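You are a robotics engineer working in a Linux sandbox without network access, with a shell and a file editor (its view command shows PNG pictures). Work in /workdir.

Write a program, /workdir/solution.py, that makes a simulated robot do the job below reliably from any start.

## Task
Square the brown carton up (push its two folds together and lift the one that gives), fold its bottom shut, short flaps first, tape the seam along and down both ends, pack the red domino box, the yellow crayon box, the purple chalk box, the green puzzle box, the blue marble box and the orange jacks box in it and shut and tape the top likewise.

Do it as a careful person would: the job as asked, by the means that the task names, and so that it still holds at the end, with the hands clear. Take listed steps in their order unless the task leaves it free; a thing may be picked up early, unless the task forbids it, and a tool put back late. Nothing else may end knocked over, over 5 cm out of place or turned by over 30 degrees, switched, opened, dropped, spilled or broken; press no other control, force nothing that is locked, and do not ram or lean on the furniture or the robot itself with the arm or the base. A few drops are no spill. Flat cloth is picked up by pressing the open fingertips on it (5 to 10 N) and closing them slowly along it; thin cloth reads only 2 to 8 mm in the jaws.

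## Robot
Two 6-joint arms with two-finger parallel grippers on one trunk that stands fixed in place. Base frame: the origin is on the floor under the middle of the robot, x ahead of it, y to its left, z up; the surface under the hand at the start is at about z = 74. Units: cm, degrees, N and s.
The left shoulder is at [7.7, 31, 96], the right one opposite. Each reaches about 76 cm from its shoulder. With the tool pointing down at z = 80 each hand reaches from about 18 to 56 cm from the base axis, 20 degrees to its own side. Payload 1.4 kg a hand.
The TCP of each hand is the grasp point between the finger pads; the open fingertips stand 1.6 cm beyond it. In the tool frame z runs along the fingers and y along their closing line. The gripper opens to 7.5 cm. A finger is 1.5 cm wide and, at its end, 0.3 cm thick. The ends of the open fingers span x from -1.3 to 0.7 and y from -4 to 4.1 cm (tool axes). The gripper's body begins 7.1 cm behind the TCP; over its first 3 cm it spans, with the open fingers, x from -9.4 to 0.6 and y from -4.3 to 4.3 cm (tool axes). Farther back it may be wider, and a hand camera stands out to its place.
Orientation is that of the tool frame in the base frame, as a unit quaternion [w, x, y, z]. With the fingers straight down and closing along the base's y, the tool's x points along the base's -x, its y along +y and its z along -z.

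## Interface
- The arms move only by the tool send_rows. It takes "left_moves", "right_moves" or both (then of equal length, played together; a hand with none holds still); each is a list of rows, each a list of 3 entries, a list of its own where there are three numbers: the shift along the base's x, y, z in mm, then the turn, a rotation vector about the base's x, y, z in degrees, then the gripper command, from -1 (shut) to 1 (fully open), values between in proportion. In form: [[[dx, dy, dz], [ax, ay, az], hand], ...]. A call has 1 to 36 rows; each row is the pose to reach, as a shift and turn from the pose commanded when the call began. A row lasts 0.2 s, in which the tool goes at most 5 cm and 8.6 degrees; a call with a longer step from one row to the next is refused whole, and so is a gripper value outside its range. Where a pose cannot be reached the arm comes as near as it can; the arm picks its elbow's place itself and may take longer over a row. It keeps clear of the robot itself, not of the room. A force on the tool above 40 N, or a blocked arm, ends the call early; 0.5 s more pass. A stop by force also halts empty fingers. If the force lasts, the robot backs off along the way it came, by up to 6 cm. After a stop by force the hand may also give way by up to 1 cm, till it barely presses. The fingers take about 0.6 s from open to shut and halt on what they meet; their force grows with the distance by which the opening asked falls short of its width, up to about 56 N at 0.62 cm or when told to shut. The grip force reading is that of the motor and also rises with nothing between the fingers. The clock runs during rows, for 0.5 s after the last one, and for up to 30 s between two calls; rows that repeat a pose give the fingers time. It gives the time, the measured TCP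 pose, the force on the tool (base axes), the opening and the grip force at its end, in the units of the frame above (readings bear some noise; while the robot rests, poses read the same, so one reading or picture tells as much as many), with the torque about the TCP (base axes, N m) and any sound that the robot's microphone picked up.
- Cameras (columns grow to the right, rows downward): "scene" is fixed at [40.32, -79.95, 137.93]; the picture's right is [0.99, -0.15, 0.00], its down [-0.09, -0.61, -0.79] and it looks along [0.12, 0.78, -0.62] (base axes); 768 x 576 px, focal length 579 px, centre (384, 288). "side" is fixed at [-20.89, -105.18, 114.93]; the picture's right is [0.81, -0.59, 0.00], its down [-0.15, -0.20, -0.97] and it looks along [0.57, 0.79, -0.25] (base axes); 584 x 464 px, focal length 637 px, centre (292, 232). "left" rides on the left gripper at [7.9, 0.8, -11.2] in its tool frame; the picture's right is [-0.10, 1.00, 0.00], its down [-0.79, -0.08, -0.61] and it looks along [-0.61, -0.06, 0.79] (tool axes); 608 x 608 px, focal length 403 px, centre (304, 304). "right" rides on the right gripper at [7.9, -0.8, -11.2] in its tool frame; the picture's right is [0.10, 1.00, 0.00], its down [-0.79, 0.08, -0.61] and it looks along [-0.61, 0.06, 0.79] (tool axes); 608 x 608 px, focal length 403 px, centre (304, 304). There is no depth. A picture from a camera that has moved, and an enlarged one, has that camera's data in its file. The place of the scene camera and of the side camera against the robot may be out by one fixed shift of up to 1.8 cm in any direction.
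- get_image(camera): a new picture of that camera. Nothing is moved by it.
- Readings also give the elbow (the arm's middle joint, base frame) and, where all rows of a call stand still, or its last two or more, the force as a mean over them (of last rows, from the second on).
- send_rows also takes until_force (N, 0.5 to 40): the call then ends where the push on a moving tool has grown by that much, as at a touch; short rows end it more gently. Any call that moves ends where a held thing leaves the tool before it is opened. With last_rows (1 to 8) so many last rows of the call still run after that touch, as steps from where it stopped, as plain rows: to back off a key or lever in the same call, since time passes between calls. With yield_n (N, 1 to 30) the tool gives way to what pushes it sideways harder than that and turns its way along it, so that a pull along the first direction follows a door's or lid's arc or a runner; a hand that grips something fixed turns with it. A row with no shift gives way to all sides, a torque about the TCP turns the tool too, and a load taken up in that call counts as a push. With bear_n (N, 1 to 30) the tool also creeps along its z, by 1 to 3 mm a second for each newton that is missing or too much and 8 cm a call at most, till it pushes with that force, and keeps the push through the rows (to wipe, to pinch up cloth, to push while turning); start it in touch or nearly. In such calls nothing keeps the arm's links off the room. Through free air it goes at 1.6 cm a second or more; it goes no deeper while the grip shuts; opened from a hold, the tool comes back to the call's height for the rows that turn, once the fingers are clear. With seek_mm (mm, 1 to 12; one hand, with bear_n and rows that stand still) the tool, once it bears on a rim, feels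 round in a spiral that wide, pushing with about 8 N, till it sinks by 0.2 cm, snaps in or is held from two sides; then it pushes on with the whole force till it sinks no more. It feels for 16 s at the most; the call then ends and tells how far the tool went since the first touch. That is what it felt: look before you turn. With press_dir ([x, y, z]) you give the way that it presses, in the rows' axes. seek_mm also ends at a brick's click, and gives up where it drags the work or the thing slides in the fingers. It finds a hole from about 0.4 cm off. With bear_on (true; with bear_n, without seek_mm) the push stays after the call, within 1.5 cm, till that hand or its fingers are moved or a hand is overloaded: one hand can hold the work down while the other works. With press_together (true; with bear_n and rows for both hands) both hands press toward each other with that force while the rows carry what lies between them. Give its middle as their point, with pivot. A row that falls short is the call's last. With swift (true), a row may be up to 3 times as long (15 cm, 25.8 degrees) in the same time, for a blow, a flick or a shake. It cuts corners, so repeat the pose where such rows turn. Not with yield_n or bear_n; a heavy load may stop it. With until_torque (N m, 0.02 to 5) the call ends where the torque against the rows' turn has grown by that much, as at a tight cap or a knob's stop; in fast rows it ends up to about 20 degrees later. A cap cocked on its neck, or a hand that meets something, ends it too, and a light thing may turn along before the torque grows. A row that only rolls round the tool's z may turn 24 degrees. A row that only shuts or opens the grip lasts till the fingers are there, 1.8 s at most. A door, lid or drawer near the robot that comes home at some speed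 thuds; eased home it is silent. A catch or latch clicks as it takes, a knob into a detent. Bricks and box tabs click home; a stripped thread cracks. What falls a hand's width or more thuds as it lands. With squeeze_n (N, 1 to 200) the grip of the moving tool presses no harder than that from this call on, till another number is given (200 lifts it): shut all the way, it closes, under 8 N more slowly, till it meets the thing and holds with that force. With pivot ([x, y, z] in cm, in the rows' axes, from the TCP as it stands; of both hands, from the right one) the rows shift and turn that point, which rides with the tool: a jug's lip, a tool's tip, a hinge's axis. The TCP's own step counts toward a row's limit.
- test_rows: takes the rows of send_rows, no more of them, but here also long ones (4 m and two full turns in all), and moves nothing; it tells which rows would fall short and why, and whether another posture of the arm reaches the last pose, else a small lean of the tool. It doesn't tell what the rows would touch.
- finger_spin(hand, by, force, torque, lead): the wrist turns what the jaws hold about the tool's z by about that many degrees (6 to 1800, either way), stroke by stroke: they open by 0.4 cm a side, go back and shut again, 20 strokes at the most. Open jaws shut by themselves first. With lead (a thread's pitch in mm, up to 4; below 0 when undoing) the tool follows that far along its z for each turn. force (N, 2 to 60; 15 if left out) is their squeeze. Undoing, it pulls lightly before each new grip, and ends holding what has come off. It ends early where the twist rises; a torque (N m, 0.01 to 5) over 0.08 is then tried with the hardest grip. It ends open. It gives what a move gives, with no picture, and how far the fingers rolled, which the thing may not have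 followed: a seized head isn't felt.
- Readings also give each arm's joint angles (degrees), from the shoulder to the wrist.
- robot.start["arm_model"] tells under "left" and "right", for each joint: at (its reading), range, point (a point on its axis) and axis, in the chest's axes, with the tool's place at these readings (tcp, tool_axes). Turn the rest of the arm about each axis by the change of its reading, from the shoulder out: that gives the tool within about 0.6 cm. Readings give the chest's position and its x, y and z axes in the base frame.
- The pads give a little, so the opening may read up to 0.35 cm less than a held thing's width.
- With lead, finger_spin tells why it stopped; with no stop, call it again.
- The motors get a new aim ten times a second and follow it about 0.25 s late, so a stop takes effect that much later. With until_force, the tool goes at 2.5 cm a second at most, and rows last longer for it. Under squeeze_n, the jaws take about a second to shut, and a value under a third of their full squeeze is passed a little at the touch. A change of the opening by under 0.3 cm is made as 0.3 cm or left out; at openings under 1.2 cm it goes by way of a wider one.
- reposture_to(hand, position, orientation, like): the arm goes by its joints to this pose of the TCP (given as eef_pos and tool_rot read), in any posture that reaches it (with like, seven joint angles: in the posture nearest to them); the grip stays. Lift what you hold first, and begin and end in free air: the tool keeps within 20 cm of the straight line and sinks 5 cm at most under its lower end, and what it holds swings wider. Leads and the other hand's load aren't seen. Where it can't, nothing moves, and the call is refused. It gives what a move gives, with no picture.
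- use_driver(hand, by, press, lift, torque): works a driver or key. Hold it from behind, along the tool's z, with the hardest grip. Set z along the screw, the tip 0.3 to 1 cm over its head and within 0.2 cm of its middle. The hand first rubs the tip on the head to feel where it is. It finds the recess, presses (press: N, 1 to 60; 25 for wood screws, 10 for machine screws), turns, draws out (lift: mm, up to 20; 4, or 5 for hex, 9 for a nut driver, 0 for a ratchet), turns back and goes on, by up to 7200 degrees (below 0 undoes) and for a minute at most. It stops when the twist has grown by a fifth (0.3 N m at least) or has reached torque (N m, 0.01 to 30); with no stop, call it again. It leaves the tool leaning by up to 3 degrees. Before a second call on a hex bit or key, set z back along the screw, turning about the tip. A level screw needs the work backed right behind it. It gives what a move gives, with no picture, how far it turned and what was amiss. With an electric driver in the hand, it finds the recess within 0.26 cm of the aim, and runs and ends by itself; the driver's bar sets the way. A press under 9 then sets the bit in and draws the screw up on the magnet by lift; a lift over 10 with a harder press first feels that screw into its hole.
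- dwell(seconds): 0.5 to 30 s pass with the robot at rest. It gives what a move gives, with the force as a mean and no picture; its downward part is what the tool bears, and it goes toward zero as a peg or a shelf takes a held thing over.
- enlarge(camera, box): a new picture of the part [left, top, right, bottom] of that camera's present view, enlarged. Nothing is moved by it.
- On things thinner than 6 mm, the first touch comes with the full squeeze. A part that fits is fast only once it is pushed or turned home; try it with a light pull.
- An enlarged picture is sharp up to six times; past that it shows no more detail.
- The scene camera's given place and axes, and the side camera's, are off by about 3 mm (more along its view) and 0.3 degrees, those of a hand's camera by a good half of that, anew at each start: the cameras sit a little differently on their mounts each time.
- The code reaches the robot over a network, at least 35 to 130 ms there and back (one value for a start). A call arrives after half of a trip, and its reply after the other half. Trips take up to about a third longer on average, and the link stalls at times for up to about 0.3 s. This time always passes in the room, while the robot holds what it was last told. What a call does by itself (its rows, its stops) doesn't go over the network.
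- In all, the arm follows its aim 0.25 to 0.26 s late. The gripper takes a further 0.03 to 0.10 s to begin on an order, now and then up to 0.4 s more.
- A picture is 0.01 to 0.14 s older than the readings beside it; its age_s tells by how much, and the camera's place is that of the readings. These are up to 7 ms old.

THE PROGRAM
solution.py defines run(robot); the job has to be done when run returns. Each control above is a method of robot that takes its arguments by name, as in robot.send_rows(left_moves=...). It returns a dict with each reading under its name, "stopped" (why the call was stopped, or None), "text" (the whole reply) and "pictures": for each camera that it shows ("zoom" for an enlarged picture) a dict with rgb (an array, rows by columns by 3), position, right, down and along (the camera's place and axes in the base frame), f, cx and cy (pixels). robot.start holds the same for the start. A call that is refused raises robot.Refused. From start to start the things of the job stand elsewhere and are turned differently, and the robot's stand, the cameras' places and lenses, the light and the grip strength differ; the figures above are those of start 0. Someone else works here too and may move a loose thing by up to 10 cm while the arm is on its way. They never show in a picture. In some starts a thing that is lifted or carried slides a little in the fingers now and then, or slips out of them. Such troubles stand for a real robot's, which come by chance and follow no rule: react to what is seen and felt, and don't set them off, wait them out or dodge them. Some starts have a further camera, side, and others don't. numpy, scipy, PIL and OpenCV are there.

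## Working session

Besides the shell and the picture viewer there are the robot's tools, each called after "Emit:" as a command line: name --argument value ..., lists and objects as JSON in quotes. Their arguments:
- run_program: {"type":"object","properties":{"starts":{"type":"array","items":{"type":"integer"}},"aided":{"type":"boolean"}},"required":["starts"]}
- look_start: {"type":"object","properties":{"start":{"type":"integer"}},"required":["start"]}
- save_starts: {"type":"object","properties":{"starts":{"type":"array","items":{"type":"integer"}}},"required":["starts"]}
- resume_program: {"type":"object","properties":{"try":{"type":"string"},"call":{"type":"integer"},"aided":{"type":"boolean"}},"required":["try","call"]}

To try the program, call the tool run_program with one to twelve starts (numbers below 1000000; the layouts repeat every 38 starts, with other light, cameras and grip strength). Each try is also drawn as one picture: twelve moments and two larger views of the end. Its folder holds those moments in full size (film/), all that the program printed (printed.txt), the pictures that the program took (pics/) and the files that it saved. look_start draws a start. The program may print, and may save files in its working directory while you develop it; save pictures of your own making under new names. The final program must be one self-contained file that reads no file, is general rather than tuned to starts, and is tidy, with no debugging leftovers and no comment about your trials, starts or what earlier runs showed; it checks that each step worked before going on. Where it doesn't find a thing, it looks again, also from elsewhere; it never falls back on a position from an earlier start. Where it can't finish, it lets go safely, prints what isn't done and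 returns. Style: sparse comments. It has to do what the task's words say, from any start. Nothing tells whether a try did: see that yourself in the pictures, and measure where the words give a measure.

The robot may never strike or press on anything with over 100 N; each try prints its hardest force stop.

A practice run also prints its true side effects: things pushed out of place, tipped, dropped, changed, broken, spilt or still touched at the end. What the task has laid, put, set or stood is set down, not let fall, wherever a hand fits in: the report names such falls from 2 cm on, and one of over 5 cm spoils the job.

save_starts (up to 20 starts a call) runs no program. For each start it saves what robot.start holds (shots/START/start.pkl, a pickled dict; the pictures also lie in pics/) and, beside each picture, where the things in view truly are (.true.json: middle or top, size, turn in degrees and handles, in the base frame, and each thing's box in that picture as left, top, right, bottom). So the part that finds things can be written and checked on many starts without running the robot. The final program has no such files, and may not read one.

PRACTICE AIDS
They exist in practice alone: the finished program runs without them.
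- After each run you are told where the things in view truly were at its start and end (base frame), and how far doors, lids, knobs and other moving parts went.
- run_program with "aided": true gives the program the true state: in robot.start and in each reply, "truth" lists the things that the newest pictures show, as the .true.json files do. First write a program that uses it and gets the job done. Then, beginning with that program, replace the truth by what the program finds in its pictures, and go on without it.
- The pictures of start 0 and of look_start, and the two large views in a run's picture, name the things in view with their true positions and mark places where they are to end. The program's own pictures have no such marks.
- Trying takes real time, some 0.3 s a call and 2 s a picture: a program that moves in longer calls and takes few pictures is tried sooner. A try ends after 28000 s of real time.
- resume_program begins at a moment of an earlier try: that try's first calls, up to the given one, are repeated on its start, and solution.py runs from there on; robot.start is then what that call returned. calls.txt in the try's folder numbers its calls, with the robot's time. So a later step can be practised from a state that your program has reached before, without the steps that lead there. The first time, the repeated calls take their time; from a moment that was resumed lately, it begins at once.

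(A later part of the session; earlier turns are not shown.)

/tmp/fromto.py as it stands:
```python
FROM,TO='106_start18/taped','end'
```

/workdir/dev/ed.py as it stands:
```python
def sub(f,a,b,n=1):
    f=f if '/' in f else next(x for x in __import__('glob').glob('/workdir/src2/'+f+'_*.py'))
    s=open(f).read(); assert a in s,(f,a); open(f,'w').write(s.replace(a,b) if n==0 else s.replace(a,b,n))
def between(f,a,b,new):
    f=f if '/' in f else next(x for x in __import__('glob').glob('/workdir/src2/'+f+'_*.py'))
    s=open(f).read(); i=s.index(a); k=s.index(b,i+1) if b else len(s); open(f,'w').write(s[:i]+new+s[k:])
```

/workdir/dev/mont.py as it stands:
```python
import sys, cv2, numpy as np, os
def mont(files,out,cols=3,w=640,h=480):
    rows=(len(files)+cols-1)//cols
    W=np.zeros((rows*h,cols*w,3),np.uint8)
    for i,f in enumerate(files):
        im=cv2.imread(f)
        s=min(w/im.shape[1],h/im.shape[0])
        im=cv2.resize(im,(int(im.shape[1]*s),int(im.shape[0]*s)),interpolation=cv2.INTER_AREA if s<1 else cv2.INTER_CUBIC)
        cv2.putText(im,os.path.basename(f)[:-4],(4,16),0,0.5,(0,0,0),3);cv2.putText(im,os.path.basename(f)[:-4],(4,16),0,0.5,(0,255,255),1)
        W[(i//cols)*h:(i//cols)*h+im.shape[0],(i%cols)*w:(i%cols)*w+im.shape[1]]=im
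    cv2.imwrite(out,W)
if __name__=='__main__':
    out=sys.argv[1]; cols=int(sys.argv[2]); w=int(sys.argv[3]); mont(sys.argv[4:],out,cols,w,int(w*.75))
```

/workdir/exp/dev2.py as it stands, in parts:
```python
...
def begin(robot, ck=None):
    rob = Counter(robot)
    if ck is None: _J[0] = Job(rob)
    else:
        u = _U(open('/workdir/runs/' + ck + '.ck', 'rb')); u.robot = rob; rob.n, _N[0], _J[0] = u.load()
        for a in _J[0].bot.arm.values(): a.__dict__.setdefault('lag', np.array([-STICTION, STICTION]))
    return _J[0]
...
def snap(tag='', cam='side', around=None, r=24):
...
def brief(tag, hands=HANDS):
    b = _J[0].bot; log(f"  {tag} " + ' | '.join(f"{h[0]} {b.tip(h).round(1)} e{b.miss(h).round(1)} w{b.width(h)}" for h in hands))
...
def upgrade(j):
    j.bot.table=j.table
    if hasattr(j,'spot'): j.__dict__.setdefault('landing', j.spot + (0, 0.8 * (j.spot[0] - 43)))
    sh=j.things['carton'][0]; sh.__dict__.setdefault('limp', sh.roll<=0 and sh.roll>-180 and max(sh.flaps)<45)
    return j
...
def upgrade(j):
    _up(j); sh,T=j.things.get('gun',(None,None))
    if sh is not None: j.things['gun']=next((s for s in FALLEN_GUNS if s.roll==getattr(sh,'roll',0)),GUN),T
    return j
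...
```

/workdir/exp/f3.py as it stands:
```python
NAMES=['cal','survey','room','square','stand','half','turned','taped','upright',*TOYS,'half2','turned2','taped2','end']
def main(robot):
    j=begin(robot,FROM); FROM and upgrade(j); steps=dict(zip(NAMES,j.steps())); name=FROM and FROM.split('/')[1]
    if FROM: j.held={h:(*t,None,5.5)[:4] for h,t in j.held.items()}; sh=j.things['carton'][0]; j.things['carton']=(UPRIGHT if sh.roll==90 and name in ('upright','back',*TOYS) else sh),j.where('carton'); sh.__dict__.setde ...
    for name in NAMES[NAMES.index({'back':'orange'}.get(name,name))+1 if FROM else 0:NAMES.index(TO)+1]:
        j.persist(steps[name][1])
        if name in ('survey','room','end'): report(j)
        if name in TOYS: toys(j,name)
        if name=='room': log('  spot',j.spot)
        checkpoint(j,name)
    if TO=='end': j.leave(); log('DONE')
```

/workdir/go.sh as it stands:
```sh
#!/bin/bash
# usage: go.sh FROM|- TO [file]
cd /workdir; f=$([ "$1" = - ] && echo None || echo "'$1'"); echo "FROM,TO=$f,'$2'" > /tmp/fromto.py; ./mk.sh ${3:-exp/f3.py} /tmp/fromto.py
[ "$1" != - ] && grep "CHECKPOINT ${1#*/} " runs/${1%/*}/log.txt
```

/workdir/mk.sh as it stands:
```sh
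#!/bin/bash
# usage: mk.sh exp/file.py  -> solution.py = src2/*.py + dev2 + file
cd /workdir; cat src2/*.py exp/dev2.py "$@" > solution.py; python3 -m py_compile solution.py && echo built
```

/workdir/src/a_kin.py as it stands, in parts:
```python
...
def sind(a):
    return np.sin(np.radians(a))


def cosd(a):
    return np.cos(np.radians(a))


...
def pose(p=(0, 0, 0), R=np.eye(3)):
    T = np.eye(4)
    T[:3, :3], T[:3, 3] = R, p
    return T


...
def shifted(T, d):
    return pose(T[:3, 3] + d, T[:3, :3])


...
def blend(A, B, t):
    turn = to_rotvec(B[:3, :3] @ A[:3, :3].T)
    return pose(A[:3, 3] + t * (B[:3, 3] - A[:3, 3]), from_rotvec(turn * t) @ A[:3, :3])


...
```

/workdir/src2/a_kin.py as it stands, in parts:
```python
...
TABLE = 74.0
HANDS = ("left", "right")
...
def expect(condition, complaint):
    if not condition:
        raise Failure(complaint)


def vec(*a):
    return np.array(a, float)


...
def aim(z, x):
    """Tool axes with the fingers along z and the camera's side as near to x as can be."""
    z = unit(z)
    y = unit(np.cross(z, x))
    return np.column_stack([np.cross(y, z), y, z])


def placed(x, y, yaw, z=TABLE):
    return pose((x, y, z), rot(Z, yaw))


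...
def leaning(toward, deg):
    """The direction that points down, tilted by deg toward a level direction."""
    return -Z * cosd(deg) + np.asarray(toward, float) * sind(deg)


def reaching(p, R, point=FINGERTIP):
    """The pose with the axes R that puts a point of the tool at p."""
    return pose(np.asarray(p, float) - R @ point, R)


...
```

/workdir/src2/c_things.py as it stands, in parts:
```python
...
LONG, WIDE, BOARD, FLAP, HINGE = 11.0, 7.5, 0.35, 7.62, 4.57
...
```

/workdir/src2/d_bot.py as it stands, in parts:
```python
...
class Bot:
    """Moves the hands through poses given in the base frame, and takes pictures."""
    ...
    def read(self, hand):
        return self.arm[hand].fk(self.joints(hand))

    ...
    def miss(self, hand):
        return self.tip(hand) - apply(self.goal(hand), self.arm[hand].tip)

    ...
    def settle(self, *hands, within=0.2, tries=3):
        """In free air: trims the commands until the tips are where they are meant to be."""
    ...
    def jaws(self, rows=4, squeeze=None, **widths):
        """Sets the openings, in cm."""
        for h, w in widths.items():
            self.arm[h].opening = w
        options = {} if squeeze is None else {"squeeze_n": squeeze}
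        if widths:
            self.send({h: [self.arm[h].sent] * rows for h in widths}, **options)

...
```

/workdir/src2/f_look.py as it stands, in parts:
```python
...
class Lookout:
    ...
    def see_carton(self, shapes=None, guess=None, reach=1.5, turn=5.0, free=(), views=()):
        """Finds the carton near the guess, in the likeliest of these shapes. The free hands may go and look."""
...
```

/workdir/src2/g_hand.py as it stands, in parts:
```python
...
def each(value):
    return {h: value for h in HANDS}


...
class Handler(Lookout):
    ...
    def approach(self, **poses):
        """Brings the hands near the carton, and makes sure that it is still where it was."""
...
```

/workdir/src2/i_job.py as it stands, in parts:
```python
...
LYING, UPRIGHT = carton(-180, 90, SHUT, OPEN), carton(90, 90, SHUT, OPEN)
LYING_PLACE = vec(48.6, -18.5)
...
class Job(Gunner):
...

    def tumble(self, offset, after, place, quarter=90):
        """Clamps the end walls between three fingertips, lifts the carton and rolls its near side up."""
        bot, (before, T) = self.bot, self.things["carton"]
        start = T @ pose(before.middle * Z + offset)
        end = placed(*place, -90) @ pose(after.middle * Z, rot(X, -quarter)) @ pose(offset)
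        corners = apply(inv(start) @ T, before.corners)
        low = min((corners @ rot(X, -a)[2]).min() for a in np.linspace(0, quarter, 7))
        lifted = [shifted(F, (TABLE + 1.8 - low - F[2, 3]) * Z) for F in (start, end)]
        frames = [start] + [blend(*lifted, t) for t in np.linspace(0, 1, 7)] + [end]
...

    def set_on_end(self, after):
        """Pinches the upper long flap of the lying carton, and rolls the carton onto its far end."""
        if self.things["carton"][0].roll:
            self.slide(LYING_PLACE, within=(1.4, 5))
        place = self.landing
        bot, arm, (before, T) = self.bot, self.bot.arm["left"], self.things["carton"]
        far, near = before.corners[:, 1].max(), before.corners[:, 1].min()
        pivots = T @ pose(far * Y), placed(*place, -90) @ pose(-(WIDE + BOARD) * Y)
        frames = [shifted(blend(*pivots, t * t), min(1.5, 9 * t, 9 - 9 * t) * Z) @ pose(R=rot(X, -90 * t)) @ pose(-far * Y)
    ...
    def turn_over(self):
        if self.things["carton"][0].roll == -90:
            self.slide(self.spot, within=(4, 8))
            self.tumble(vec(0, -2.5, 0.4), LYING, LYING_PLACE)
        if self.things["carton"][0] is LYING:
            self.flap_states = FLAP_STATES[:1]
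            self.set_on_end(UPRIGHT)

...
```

```bash
cd /workdir; cp src2/i_job.py /tmp/i_job_couple.py; cat > /tmp/e.py <<'E'
exec(open('/workdir/dev/ed.py').read())
between('i','    def tumble(self, offset, after, place, quarter=90):','    def set_on_end(self, after):','''    def tumble(self):
        """Clamps the end walls near their near edges and lifts, so that the carton rolls over onto its far wall."""
        bot, (before, T) = self.bot, self.things["carton"]
        out, low = 4.5, 1.1
        start = T @ pose((0, -out, before.middle - low))
        end = placed(*LYING_PLACE, -90) @ pose((0, -low, LYING.middle + out))
        top = TABLE + np.hypot(LYING.middle + out, before.middle - low) + 0.5
        frames = [blend(start, end, t) for t in (0.1, 0.3, 0.55, 0.8, 1, 1, 1)]
        frames = [shifted(F, rise * (top - F[2, 3]) * Z) for F, rise in zip(frames, (0.35, 0.7, 0.95, 1, 0.7, 0.3, -0.05))]

        def hands(F, off, up=0.0):
            v, poses = F[:3, 1], {}
            for hand in HANDS:
                u = bot.arm[hand].side * F[:3, 0]
                R = aim(leaning(u, 45), -v * cosd(15) + (Z + u) * sind(15) * sind(45))
                poses[hand] = reaching(F[:3, 3] - u * (LONG + 0.3 + off) + up * Z, R, vec(0.7, 0, 1.6))
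            return poses

        def squeeze(F):
            return {"left": 7.5 * F[:3, 0], "right": -7.5 * F[:3, 0]}

        def spread(F):
            return (bot.miss("right") - bot.miss("left")) @ F[:3, 0] / 2

        bot.jaws(left=0, right=0, rows=2)
        self.approach(**hands(start, 4, 2))
        bot.move(**hands(start, 1.2))
        bot.settle(*HANDS)
        bot.move(**hands(start, 0), push=squeeze(start), rows=6)
        off, stray = spread(start), each(0 * Z)
        expect(abs(off) < 1.5, "the fingers have missed the carton's end walls")
        for F in frames:
            bot.move(**{h: shifted(U, -stray[h]) for h, U in hands(F, off).items()}, push=squeeze(F), step=0.7)
            if spread(F) < -1.25:
                break
            stray = {h: np.clip(0.5 * (stray[h] + bot.miss(h) * (1, 0, 1)), -1.5, 1.5) for h in HANDS}
        bot.move(**hands(F, 1.5), push=each(0 * Z), rows=6)
        bot.move(**hands(F, 4.5, 2))
        self.see_carton([LYING, before], placed(*LYING_PLACE, -90), 4, 12, HANDS)
        expect(self.things["carton"][0] is LYING, "the carton has not turned over")

''')
sub('i','self.tumble(vec(0, -2.5, 0.4), LYING, LYING_PLACE)','self.tumble()')
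E
python3 /tmp/e.py; cat > exp/x1.py <<'E'
def main(robot):
    j=upgrade(begin(robot,FROM)); b=j.bot
    old=Bot.move
    def move(self,*a,**o):
        old(self,*a,**o)
        if sys._getframe(1).f_code.co_name=='tumble' and np.any(self.arm['left'].push): snap('t',r=24); brief('    ')
    Bot.move=move
    j.turn_over()
E
./go.sh 106_start18/taped end exp/x1.py
```

```text
built
CHECKPOINT taped call 525 t 729.0 real 841
```

Emit:
resume_program --try "106_start18" --call 525 --aided true

```text
start 18: the program ran to its end; ended at 807 s after 54 calls; force stops 0; side effects: none; picture: runs/113_start18/film.png
truly, at the start (base frame, cm): brown carton middle [54.0, -15.9, 74.2], turned -116.0 degrees; red domino box middle [36.9, 8.9, 75.7], turned 11.0 degrees; brown carton inside top [50.5, -14.1, 81.8], turned -116.0 degrees; yellow crayon box middle [64.1, 3.6, 75.1], turned -106.0 degrees; purple chalk box middle [70.1, 20.6, 75.3], turned 112.0 degrees; green puzzle box middle [44.7, 19.1, 75.8], turned 168.0 degrees; blue marble box middle [48.8, 10.5, 75.8], turned 167.0 degrees; orange jacks box middle [54.8, 24.7, 75.5], turned 96.0 degrees; brown carton back bottom flap middle [39.8, -25.5, 75.1], turned to 0.0 degrees (shut 90.0, open 0.0); brown carton right bottom flap middle [38.6, -28.9, 74.4], turned to -0.0 degrees (shut 90.0, open 0.0); brown carton front bottom flap middle [46.5, -12.1, 74.2], turned to 0.0 degrees (shut 90.0, open 0.0); brown carton left bottom flap middle [48.4, -9.2, 74.8], turned to 0.0 degrees (shut 90.0, open 0.0); brown carton back wall middle [47.3, -29.3, 75.1], turned to 178.0 degrees (shut 90.0, open 0.0); brown carton right wall middle [45.7, -32.4, 74.4], turned to 2.0 degrees (shut 90.0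, open 0.0); brown carton left wall middle [55.6, -12.7, 74.8], turned to 2.0 degrees (shut 90.0, open 0.0); brown carton back top flap middle [54.8, -33.0, 75.1], turned to 0.0 degrees (shut 90.0, open 0.0)
truly, at the end (base frame, cm): brown carton middle [34.5, -12.8, 78.7], turned 91.0 degrees; red domino box middle [36.9, 8.9, 75.7], turned 11.0 degrees; yellow crayon box middle [64.1, 3.6, 75.1], turned -106.0 degrees; purple chalk box middle [70.1, 20.6, 75.3], turned 112.0 degrees; green puzzle box middle [44.7, 19.1, 75.8], turned 168.0 degrees; blue marble box middle [48.8, 10.5, 75.8], turned 167.0 degrees; orange jacks box middle [54.8, 24.7, 75.5], turned 96.0 degrees; brown carton right top flap middle [42.0, -1.4, 86.7], turned to -0.1 degrees (shut 90.0, open 0.0); brown carton front top flap middle [34.6, -12.8, 87.1], turned to 1.2 degrees (shut 90.0, open 0.0); brown carton left top flap middle [42.4, -23.8, 86.7], turned to -0.0 degrees (shut 90.0, open 0.0); brown carton right wall middle [42.0, -1.4, 78.7], turned to 89.4 degrees (shut 90.0, open 0.0); brown carton left wall middle [42.4, -23.8, 78.7], turned to 89.4 degrees (shut 90.0, open 0.0); brown carton back top flap middle [49.5, -12.4, 87.1], turned to 5.7 degrees (shut 90.0, open 0.0); brown carton right bottom flap middle [42.1, -5.3, 74.6], turned to 89.9 degrees (shut 90.0, open 0.0); brown carton left bottom flap middle [42.3, -20.0, 74.6], turned to 89.9 degrees (shut 90.0, open 0.0); brown carton front bottom flap middle [38.3, -12.8, 74.2], turned to 90.2 degrees (shut 90.0, open 0.0)
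truly, parts that move: brown carton back bottom flap turns from 90 (shut) to 0 (open) degrees: 0 at the start, 0 to 90.2 on the way, 90.1 at the end; brown carton right bottom flap turns from 90 (shut) to 0 (open) degrees: -0 at the start, -0 to 90 on the way, 89.9 at the end; brown carton front bottom flap turns from 90 (shut) to 0 (open) degrees: 0 at the start, 0 to 90.3 on the way, 90.2 at the end; brown carton left bottom flap turns from 90 (shut) to 0 (open) degrees: 0 at the start, 0 to 90 on the way, 89.9 at the end; brown carton back wall turns from 90 (shut) to 0 (open) degrees: 178 at the start, 90.6 to 178 on the way, 90.6 at the end; brown carton right wall turns from 90 (shut) to 0 (open) degrees: 2 at the start, 2 to 89.4 on the way, 89.4 at the end; brown carton left wall turns from 90 (shut) to 0 (open) degrees: 2 at the start, 2 to 89.4 on the way, 89.4 at the end; brown carton back top flap turns from 90 (shut) to 0 (open) degrees: 0 at the start, 0 to 6.2 on the way, 5.7 at the end
```

```bash
cd /workdir; d=runs/$(ls runs | tail -1); echo $d; cut -c1-150 $d/log.txt | head -30; python3 dev/mont.py pics/a.png 4 380 $d/*_t_snap.png
```

```text
runs/113_start18
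  TRUE t [50.5, -12.4, 86.1] yaw 93.0 tilt 90 wall 89.4 bbf=90 lbf=90 rbf=90
       l [39.8 -1.6 85.4] e[0.1 0.1 0.5] w0.03 | r [ 40.5 -24.4  85.3] e[-0.   0.1  0.4] w0.0
  TRUE t [51.2, -12.3, 86.4] yaw 96.0 tilt 84 wall 89.4 bbf=90 lbf=90 rbf=90
       l [39.9 -2.1 86.6] e[-0.6  0.1 -0.6] w0.03 | r [ 41.9 -24.9  87.1] e[ 0.7  0.1 -0. ] w0.0
  TRUE t [51.9, -14.3, 84.7] yaw 93.0 tilt 61 wall 89.4 bbf=90 lbf=90 rbf=90
       l [42.4 -3.3 89.6] e[-0.1  0.   0. ] w0.03 | r [ 42.9 -26.2  89.7] e[ 0.4 -0.1  0.4] w0.0
  TRUE t [41.8, -15.8, 79.2] yaw 92.0 tilt 10 wall 89.4 bbf=90 btf=6 lbf=90 rbf=90
       l [44.4 -4.7 90.9] e[-0.1 -0.   0.1] w0.03 | r [ 44.8 -27.6  90.9] e[ 0.4 -0.1  0.4] w0.0
  TRUE t [47.0, -17.2, 79.5] yaw 90.0 tilt 6 wall 89.4 bbf=90 btf=6 lbf=90 rbf=90
       l [46.8 -6.  91.1] e[0.2 0.  0.1] w0.03 | r [ 46.5 -28.8  91.3] e[0.2 0.  0.6] w0.0
  TRUE t [48.4, -18.2, 77.9] yaw 91.0 tilt 6 wall 89.4 bbf=90 btf=6 lbf=90 rbf=90
       l [48.1 -6.9 89.4] e[-0.1  0.1 -0.1] w0.03 | r [ 47.9 -29.7  89.9] e[0.1 0.2 0.7] w0.0
  TRUE t [48.5, -18.3, 76.1] yaw 92.0 tilt 6 wall 89.4 bbf=90 btf=6 lbf=90 rbf=90
       l [47.9 -7.  87.6] e[-0.3  0.1 -0. ] w0.03 | r [ 48.2 -29.9  87.9] e[0.2 0.  0.9] w0.0
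  TRUE t [47.3, -18.3, 74.3] yaw 91.0 tilt 1 wall 89.4 bbf=90 btf=6 lbf=90 rbf=90
       l [48.  -7.1 86. ] e[-0.4  0.   0. ] w0.03 | r [ 48.1 -29.9  86.2] e[0.1 0.  1. ] w0.0
  see turn_over:2322>tumble:2019 (48.6,-18.5,-90)->(48.3,-18.8,-88) r-180 w90 n327 sh0.91 sc0.66 v1 | [47.2, -18.5, 74.2] yaw 92.0 tilt 0 wall 89.4 bb
  see turn_over:2325>set_on_end:2060 (43.0,-13.0,-90)->(43.3,-12.9,-89) r90 w90 n827 sh0.77 sc0.33 v3 | [34.5, -12.8, 78.7] yaw 91.0 tilt 90 wall 89.4
```

View /workdir/pics/a.png

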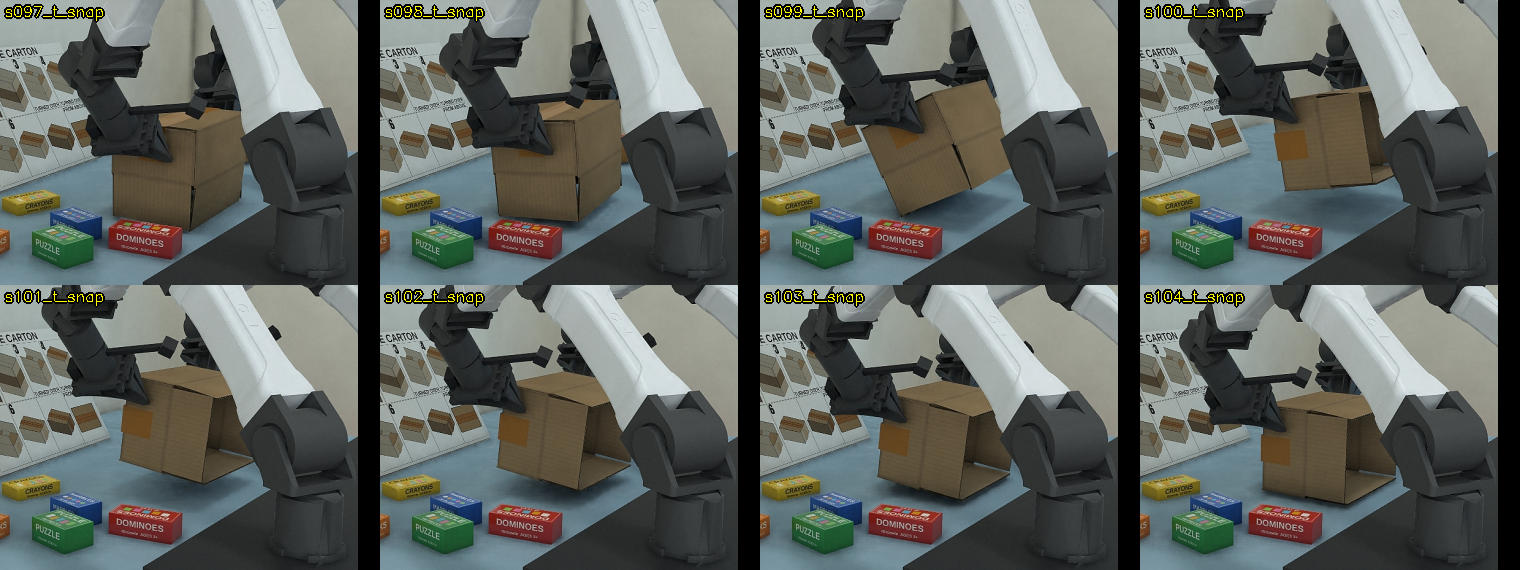

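```bash
cd /workdir; ls; ls runs | tail -30; cat runs/106_start28/log.txt | tail -60
```

```text
__pycache__
dev
dry.sh
exp
go.sh
l.sh
mk.sh
o.sh
pics
runs
s.sh
shots
solution.py
src
src2
start0
t.sh
v.sh
101_start10
101_start12
101_start16
101_start19
102_start10
102_start13
102_start16
102_start18
102_start19
102_start20
102_start21
102_start22
103_start13
104_start13
105_start16
106_start13
106_start18
106_start23
106_start24
106_start25
106_start26
106_start27
106_start28
107_start18
108_start18
109_start18
110_start18
111_start18
112_start18
113_start18
  found carton 0 (47.9,-16.7,-105) None
  cal sllllllllrrrrrrrrs [0 1 2 1 1 1 1 1 3 3 2 1 3 3 3 3 2 0] (48.6,-16.1,-105) [ 0.3 -0.2  0.2 -3.8  0.8 -0.6] [-0.5 -0.4  0.4  1.4 -1.1 -0.5]
CHECKPOINT cal call 59 t 105.3 real 115
   carton(48.6,-16.1,-105) sign(78.3,-5.2,3) gun(58.9,-42.5,22)e[-0.  -0.2]-0 red(41.5,20.4,145)e[ 0.5 -0.3]-1 yellow(51.8,18.1,90)e[-0.1 -0.1]-1 purple(71.5,27.8,85)e[-0.1 -0.3]1 green(65.5,7.6,-73)e[ 0.4 -0.2]1 blue(63.5,36.4,145)e[ 0.4 -0.3]-1 orange(52.1,34.0,13)e[ 0.2 -0.2]-0
CHECKPOINT survey call 74 t 127.8 real 144
   carton(48.6,-16.1,-105) sign(78.3,-5.2,3) red(41.5,20.4,145)e[ 0.5 -0.3]-1 yellow(51.8,18.1,90)e[-0.1 -0.1]-1 purple(71.5,27.8,85)e[-0.1 -0.3]1 green(65.5,7.6,-73)e[ 0.4 -0.2]1 blue(63.5,36.4,145)e[ 0.4 -0.3]-1 orange(52.1,34.0,13)e[ 0.2 -0.2]-0 gun(50.6,-57.6,35)e[-0.3 -0.5]0
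  spot [ 46. -13.]
CHECKPOINT room call 95 t 163.2 real 190
  see square:1917>lay_out:1521 (47.0,-24.0,-90)->(47.7,-23.9,-89) r0 w2 n282 sh0.99 sc0.91 v1 | [47.1, -16.1, 74.2] yaw -89.0 tilt 0 wall 2.0 
CHECKPOINT square call 156 t 263.4 real 318
  see stand:2075>set_on_end:2067 (46.0,-10.6,-90)->(43.9,-8.0,-107) r-90 w90 n826 sh0.55 sc0.38 v3 | [36.2, -5.3, 86.1] yaw -106.0 tilt 90 wall 87.2 
CHECKPOINT stand call 176 t 305.3 real 372
  see slide:1618>clamp:1596 (46.0,-10.6,-90)->(43.1,-10.9,-94) r-90 w90 n816 sh0.40 sc0.03 v3 | [39.8, -9.4, 86.1] yaw -68.0 tilt 90 wall 64.6 
  see fold_and_tape:2313>fold_short_flaps:2118 (43.1,-10.9,-94)->(35.9,-21.5,-68) r-90 w90 n670 sh0.43 sc0.04 v3 | [33.1, -20.4, 86.1] yaw -37.0 tilt 90 wall 58.5 
  see fold_short_flaps:2115>spread_long_flaps:2110 (35.9,-21.5,-68)->(36.3,-21.1,-69) r-90 w90 n758 sh0.44 sc0.08 v3 | [33.4, -20.2, 86.1] yaw -38.0 tilt 90 wall 59.7 
  !! FAIL approach:1493>travel:876 the right hand cannot reach [ 42. -36.  97.]
  !! FAIL recover:2423>see_carton:1178 the carton is not to be seen as it should be
  !! FAIL recover:2423>see_carton:1178 the carton is not to be seen as it should be
  !! FAIL recover:2423>see_carton:1178 the carton is not to be seen as it should be
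  !! FAIL recover:2423>see_carton:1178 the carton is not to be seen as it should be
ABORT Failure('the carton is not to be seen as it should be') [('main', 2695), ('_persisting', 2681), ('persist', 2447), ('g', 2675), ('<lambda>', 2680), ('recover', 2423), ('_seen', 2576), ('see_carton', 1178), ('expect', 38)]
  TRUE abort [33.4, -20.2, 86.1] yaw -38.0 tilt 90 wall 59.7 
```

```bash
cd /workdir; wc -l src2/*.py; cat go.sh; cat s.sh; cat exp/dev2.py
```

```text
   208 src2/a_kin.py
   298 src2/b_see.py
    68 src2/c_things.py
   418 src2/d_bot.py
    76 src2/e_cal.py
   169 src2/f_look.py
   383 src2/g_hand.py
   227 src2/h_gun.py
   632 src2/i_job.py
  2479 total
#!/bin/bash
# usage: go.sh FROM|- TO [file]
cd /workdir; f=$([ "$1" = - ] && echo None || echo "'$1'"); echo "FROM,TO=$f,'$2'" > /tmp/fromto.py; ./mk.sh ${3:-exp/f3.py} /tmp/fromto.py
[ "$1" != - ] && grep "CHECKPOINT ${1#*/} " runs/${1%/*}/log.txt
#!/bin/bash
# summary of runs: s.sh 083 084 ...
cd /workdir; for n in "${@:-$(ls runs | tail -1 | cut -c1-3)}"; do for d in runs/${n}_*; do echo "== $d: $(grep CHECKPOINT $d/log.txt | tail -1)"; awk '/CHECKPOINT/{c=$2; next} /!! (FAIL|REACH)|ABORT|DONE|TOY|  tape /{print "  [" c "]" substr($0,1,175)}' $d/log.txt | grep -v "${EX:-zzzz}"; done; done

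# ---- development helpers
import json, pickle, time, os, traceback
np.set_printoptions(precision=2, suppress=True, linewidth=200)
_LOG = open('log.txt', 'a'); _TR = open('trace.txt', 'a'); _JL = open('joints.pk', 'ab'); DRY = False; _J = [None]; _N = [0]; _T = {}; _T0 = time.time()
def log(*a):
    print(*a, file=_LOG, flush=True)
def origin(skip=()):
    skip=(*skip,'creep')
    fs = [f for f in traceback.extract_stack() if f.filename.endswith('solution.py') and not f.name.startswith(('_', '<', 'origin')) and f.name not in skip]
    return '>'.join(f'{f.name}:{f.lineno}' for f in fs[-2:])
class Counter:
    def __init__(self, robot, n=0):
        self._r, self.n, self.start, self.Refused = robot, n, robot.start, robot.Refused
    def __getattr__(self, name):
        f = getattr(self._r, name)
        def g(**k):
            self.n += 1; r = f(**k)
            if not DRY and name in ('send_rows', 'dwell') and _J[0]:
                b = _J[0].bot; old, b.last = b.last, r
                pickle.dump((self.n, name, k, {h: (a.nominal.ik(a.sent)[0], b.joints(h), a.way.copy(), a.trim.copy(), a.push.copy(), a.weight, r[h+"_contact_force"], r["stopped"]) for h, a in b.arm.items()}), _JL); _JL.flush(); b.last = old
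            if r.get('truth') and r.get('pictures'): _T.update({t['name']: dict(t, n=self.n) for t in r['truth']})
            return r
        return g
class _P(pickle.Pickler):
    def persistent_id(self, o):
        if isinstance(o, type) and globals().get(o.__name__) is o and o.__module__ == Bot.__module__: return o.__name__
        if isinstance(o, Counter): return 'robot'
class _U(pickle.Unpickler):
    def persistent_load(self, k): return self.robot if k == 'robot' else globals()[k]
def checkpoint(j, name):
    if DRY: log('#', name); return
    with open(name + '.ck', 'wb') as f: _P(f).dump((j.bot.robot.n, _N[0], j))
    log(f'CHECKPOINT {name} call {j.bot.robot.n} t {j.bot.last["clock"]} real {time.time()-_T0:.0f}')
def begin(robot, ck=None):
    rob = Counter(robot)
    if ck is None: _J[0] = Job(rob)
    else:
        u = _U(open('/workdir/runs/' + ck + '.ck', 'rb')); u.robot = rob; rob.n, _N[0], _J[0] = u.load()
        for a in _J[0].bot.arm.values(): a.__dict__.setdefault('lag', np.array([-STICTION, STICTION]))
    return _J[0]
def fresh(): return {k: t for k, t in _T.items() if t['n'] >= _J[0].bot.robot.n - 3}
def flaps(T): return {''.join(w[0] for w in k.split()[2:]): t['now'] for k, t in T.items() if k.startswith('brown carton') and 'now' in t}
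def cshort(T=None):
    T = fresh() if T is None else T; f = flaps(T); c = T.get('brown carton'); w = f.get('lw', f.get('rw', 180 - f['bw'] if 'bw' in f else None))
    return (f"{c['centre']} yaw {c['yaw']} tilt {c['tilt']}" if c else '-') + f' wall {w} ' + ' '.join(f'{k}={v:.0f}' for k, v in sorted(f.items()) if k.endswith('f') and abs(v) > 2)
def keep(v, tag):
    _N[0] += 1; name = f's{_N[0]:03d}_{tag}_{v.camera}'; cv2.imwrite(name + '.png', v.raw[..., ::-1]); j = _J[0]
    with open(name + '.pk', 'wb') as f: _P(f).dump(dict(T=v.T, f=v.f, c=v.centre, free=np.packbits(v.free > .5), gains=j.bot.gains.get(v.camera), things={k: t for k, t in j.things.items()}, truth=fresh(), camera=v.camera))
_view = Bot.view
def _viewed(self, camera, around=None, radius=0.0, picture=None):
    picture = picture or self.picture(camera, around, radius); v = _view(self, camera, picture=picture); v.raw = picture['rgb']
    if not DRY: keep(v, origin(('view', 'glance', 'sweep', 'snap')).split('>')[-1].split(':')[0])
    return v
Bot.view = _viewed
def snap(tag='', cam='side', around=None, r=24):
    j = _J[0]; b = j.bot
    if DRY: return
    if cam == 'side' and not hasattr(b, 'side'):
        try: b.side = b.robot.get_image(camera='side')['pictures']['side']
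        except Exception: b.side = None
    if cam == 'side' and b.side is None: cam = 'scene'
    around = j.where('carton')[:3, 3] + 11 * Z if around is None else np.asarray(around, float)
    if cam == 'side':
        old, b.scene = b.scene, b.side; whole = View(b.side, camera_pose(b.side)); b.scene = old
        H, W = whole.free.shape; s = whole.f * r / np.linalg.norm(around - whole.T[:3, 3]); uv = whole.project(around)
        p = b.robot.enlarge(camera='side', box=[int(c) for c in (max(0, uv[0] - s * 4 / 3), max(0, uv[1] - s), min(W, uv[0] + s * 4 / 3), min(H, uv[1] + s))])['pictures']['zoom']
    else: p = b.picture(cam, around, r)
    _N[0] += 1; cv2.imwrite(f's{_N[0]:03d}_{tag}_snap.png', p['rgb'][..., ::-1]); log('  TRUE', tag, cshort())
def brief(tag, hands=HANDS):
    b = _J[0].bot; log(f"  {tag} " + ' | '.join(f"{h[0]} {b.tip(h).round(1)} e{b.miss(h).round(1)} w{b.width(h)}" for h in hands))
def show(T): return f'({T[0,3]:.1f},{T[1,3]:.1f},{yaw_of(T):.0f})'
_send = Bot.send
def _sent(self, rows, opening=None, **o):
    why = _send(self, rows, opening, **o)
    if not DRY:
        print(self.robot.n, origin(('play', 'move', 'press')), *[f"{h[0]} {self.tip(h).round(1)} e{self.miss(h).round(1)} r{gap(self.read(h), self.goal(h))[1]:.0f} w{self.width(h)}" + (f" p{self.arm[h].push.round(0)}" if np.any(self.arm[h].push) else '') for h in HANDS if h in rows or np.any(self.arm[h].push)], *[l for l in self.last['text'].splitlines() if l.startswith('heard')], file=_TR, flush=True)
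    if why: log('  !! STOP', origin(('play', 'move', 'press', 'settle', 'travel')), why[:130])
    return why
Bot.send = _sent
_play = Bot.play
def _played(self, poses, push=None, **o):
    for h, path in poses.items():
        ms = [self.arm[h].ik(T) for T in path]; i = int(np.argmin([m[1] for m in ms]))
        if ms[i][1] < -1: log('  !! REACH', origin(('play', 'move', 'press', 'settle')), h, path[i][:3, 3], ms[i][0].round(0), round(ms[i][1], 1))
    return _play(self, poses, push, **o)
Bot.play = _played
_see = Lookout.see_carton
def _seen(self, shapes=None, guess=None, *a, **k):
    g = self.where('carton') if guess is None else guess; views = _see(self, shapes, guess, *a, **k); sh, T = self.things['carton']
    if not DRY:
        s = Sighting(views, sh, T, (.2,)); log(f'  see {origin(("see_carton",))} {show(g)}->{show(T)} r{sh.roll} w{sh.wall} n{s.count} sh{s.share:.2f} sc{s.score:.2f} v{len(views)} |', cshort())
    return views
Lookout.see_carton = _seen
_adjust = adjust
def adjust(bot, fits, T):
    U, m = _adjust(bot, fits, T); log('  cal', ''.join(v.camera[0] for v, _ in fits), m.round(0).astype(int), show(U), bot.arm['left'].offset.round(1), bot.arm['right'].offset.round(1)); return U, m
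def true_of(name):
    return next((t for k, t in _T.items() if k.startswith(name if name != 'gun' else 'red tape gun') and (name == 'gun' or k.endswith('box'))), None)
def report(j):
    out = []
    for k, (s, T) in j.things.items():
        t = true_of(k) if k in TOYS or k == 'gun' else None
        if t and k == 'gun': T = T @ pose((-4.0, -.8, 0))
        out.append(f'{k}{show(T)}' + (f'e{(T[:2,3]-t["centre"][:2]).round(1)}{wrap(yaw_of(T)-t["yaw"],180):.0f}' if t else ''))
    log('  ', ' '.join(out))
_Failure_init = Failure.__init__
def _failing(self, *a):
    _Failure_init(self, *a); log('  !! FAIL', origin(('expect', 'play', 'move', 'press', 'settle')), str(a[0])[:100] if a else '')
Failure.__init__ = _failing
_run = run
def run(robot):
    try: main(robot)
    except Exception as e:
        log('ABORT', repr(e)[:200], [(f.name, f.lineno) for f in traceback.extract_tb(e.__traceback__)][1:])
        if not DRY and 'carton' in _J[0].things: snap('abort', r=30)
def watch(fn, every=1, split=0, r=24):
    """after each move made by the function fn: log the truth and keep a picture"""
    old = Bot.move; k = [0]
    def move(self, *a, **o):
        hands = [h for h in HANDS if h in o]; line = sys._getframe(1).f_lineno
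        if sys._getframe(1).f_code.co_name != fn: return old(self, *a, **o)
        parts = [o]
        if split and all(isinstance(o[h], list) for h in hands): parts = [{**o, **{h: o[h][i] for h in hands}} for i in range(len(o[hands[0]]))]
        elif split and not any(isinstance(o[h], list) for h in hands) and any(np.any(self.arm[h].push) for h in hands):
            n = max(1, int(max(gap(self.goal(h), o[h])[0] for h in hands) / split)); parts = [{**o, **{h: blend(self.goal(h), o[h], (i + 1) / n) for h in hands}} for i in range(n)]
        for p in parts:
            old(self, *a, **p)
            if not DRY and any(np.any(self.arm[h].push) for h in HANDS):
                k[0] += 1
                if k[0] % every == 0: snap(f'{fn}{line}', r=r); brief('    ')
    Bot.move = move
import sys
def watch2(fn, r=26, parts=3):
    """after each move made by fn (lists of waypoints in a few parts): log the truth and keep a picture"""
    old = Bot.move
    def move(self, *a, **o):
        if sys._getframe(1).f_code.co_name != fn or DRY: return old(self, *a, **o)
        hands = [h for h in HANDS if h in o]; n = max(len(o[h]) if isinstance(o[h], list) else 1 for h in hands)
        for ix in np.array_split(np.arange(n), min(parts, n)):
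            old(self, *a, **{**o, **{h: [o[h][i] for i in ix] for h in hands if isinstance(o[h], list)}})
            snap(f'{fn}{sys._getframe(1).f_lineno}', r=r); brief('    ', hands)
    Bot.move = move

_tape_seen = Gunner.tape_seen
def _tseen(self, B, view):
    r = [6, 22] if DRY else _tape_seen(self, B, view); log('  tape', np.round(r, 1), 'rips', self.bot.heard.count('rip'), 'snap' in self.bot.heard); return r
Gunner.tape_seen = _tseen
_held = Gunner.see_gun_held
def _hseen(self):
    if DRY: return
    a = self.bot.arm['right']; g = a.grip; _held(self); G = self.bot.read('right') @ inv(a.grip); t = true_of('gun')
    log('  held', difference(g, a.grip).round(1), 'mid', apply(G, (-4, -.8, 2.9)).round(1), 'tilt %.0f' % np.degrees(np.arccos(G[2, 2])), t and (t['centre'], t['tilt']))
Gunner.see_gun_held = _hseen
def toys(j, n):
    t = true_of(n)
    if t: log('  TOY', n, apply(inv(j.where('carton')), t['centre']).round(1), round(wrap(t['yaw'] - yaw_of(j.where('carton')), 180)), t['tilt'])
def upgrade(j):
    j.bot.table=j.table
    if hasattr(j,'spot'): j.__dict__.setdefault('landing', j.spot + (0, 0.8 * (j.spot[0] - 43)))
    sh=j.things['carton'][0]; sh.__dict__.setdefault('limp', sh.roll<=0 and sh.roll>-180 and max(sh.flaps)<45)
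    return j
_up=upgrade
def upgrade(j):
    _up(j); sh,T=j.things.get('gun',(None,None))
    if sh is not None: j.things['gun']=next((s for s in FALLEN_GUNS if s.roll==getattr(sh,'roll',0)),GUN),T
    return j
def resync(j, n):
    """for a resume from a call between checkpoints"""
    b=j.bot; b.last=b.robot.start; b.robot.n=n
    for h,a in b.arm.items(): a.sent,a.goal,a.push,a.trim,a.opening,a.adrift,a.turning=b.reported(h),b.read(h),0*Z,np.zeros(6),b.width(h),True,b.joints(h)
def go_on(j,frm,to):
    steps=dict(zip(NAMES,j.steps()))
    for name in NAMES[NAMES.index(frm)+1:NAMES.index(to)+1]:
        j.persist(steps[name][1])
        if name in ('survey','room','end'): report(j)
        if name in TOYS: toys(j,name)
        checkpoint(j,name)
    if to=='end': j.leave(); log('DONE')
NAMES=['cal','survey','room','square','stand','half','turned','taped','upright',*TOYS,'half2','turned2','taped2','end']
_srch=Lookout.search
def _search(self,name,*a,**k):
    _srch(self,name,*a,**k); t=true_of(name); log('  found',name,getattr(self.things[name][0],'roll',''),show(self.where(name)),t and (t['centre'],t['yaw'],t['tilt']))
Lookout.search=_search
_persist=Job.persist
def _persisting(self,step,*a):
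    def loud(f):
        def g(*a):
            try: return f(*a)
            except Failure: raise
            except Exception as e:
                log('  !! FAIL CRASH',repr(e)[:150],[(f.name,f.lineno) for f in traceback.extract_tb(e.__traceback__)][-4:]); raise
        return g
    self.recover=loud(lambda:Job.recover(self))
    try: return _persist(self,loud(step),*a)
    finally: del self.recover
Job.persist=_persisting
_resume=Bot.resume
def _resumed(self,why,rows):
    m={h:self.miss(h).round(1) for h in HANDS}; ok=_resume(self,why,rows)
    if 'blocked' in why: log('  !! RESUME',ok,origin(('play','move','press','settle','travel','send')),why[:30],m,{h:self.miss(h).round(1) for h in HANDS})
    return ok
Bot.resume=_resumed
```

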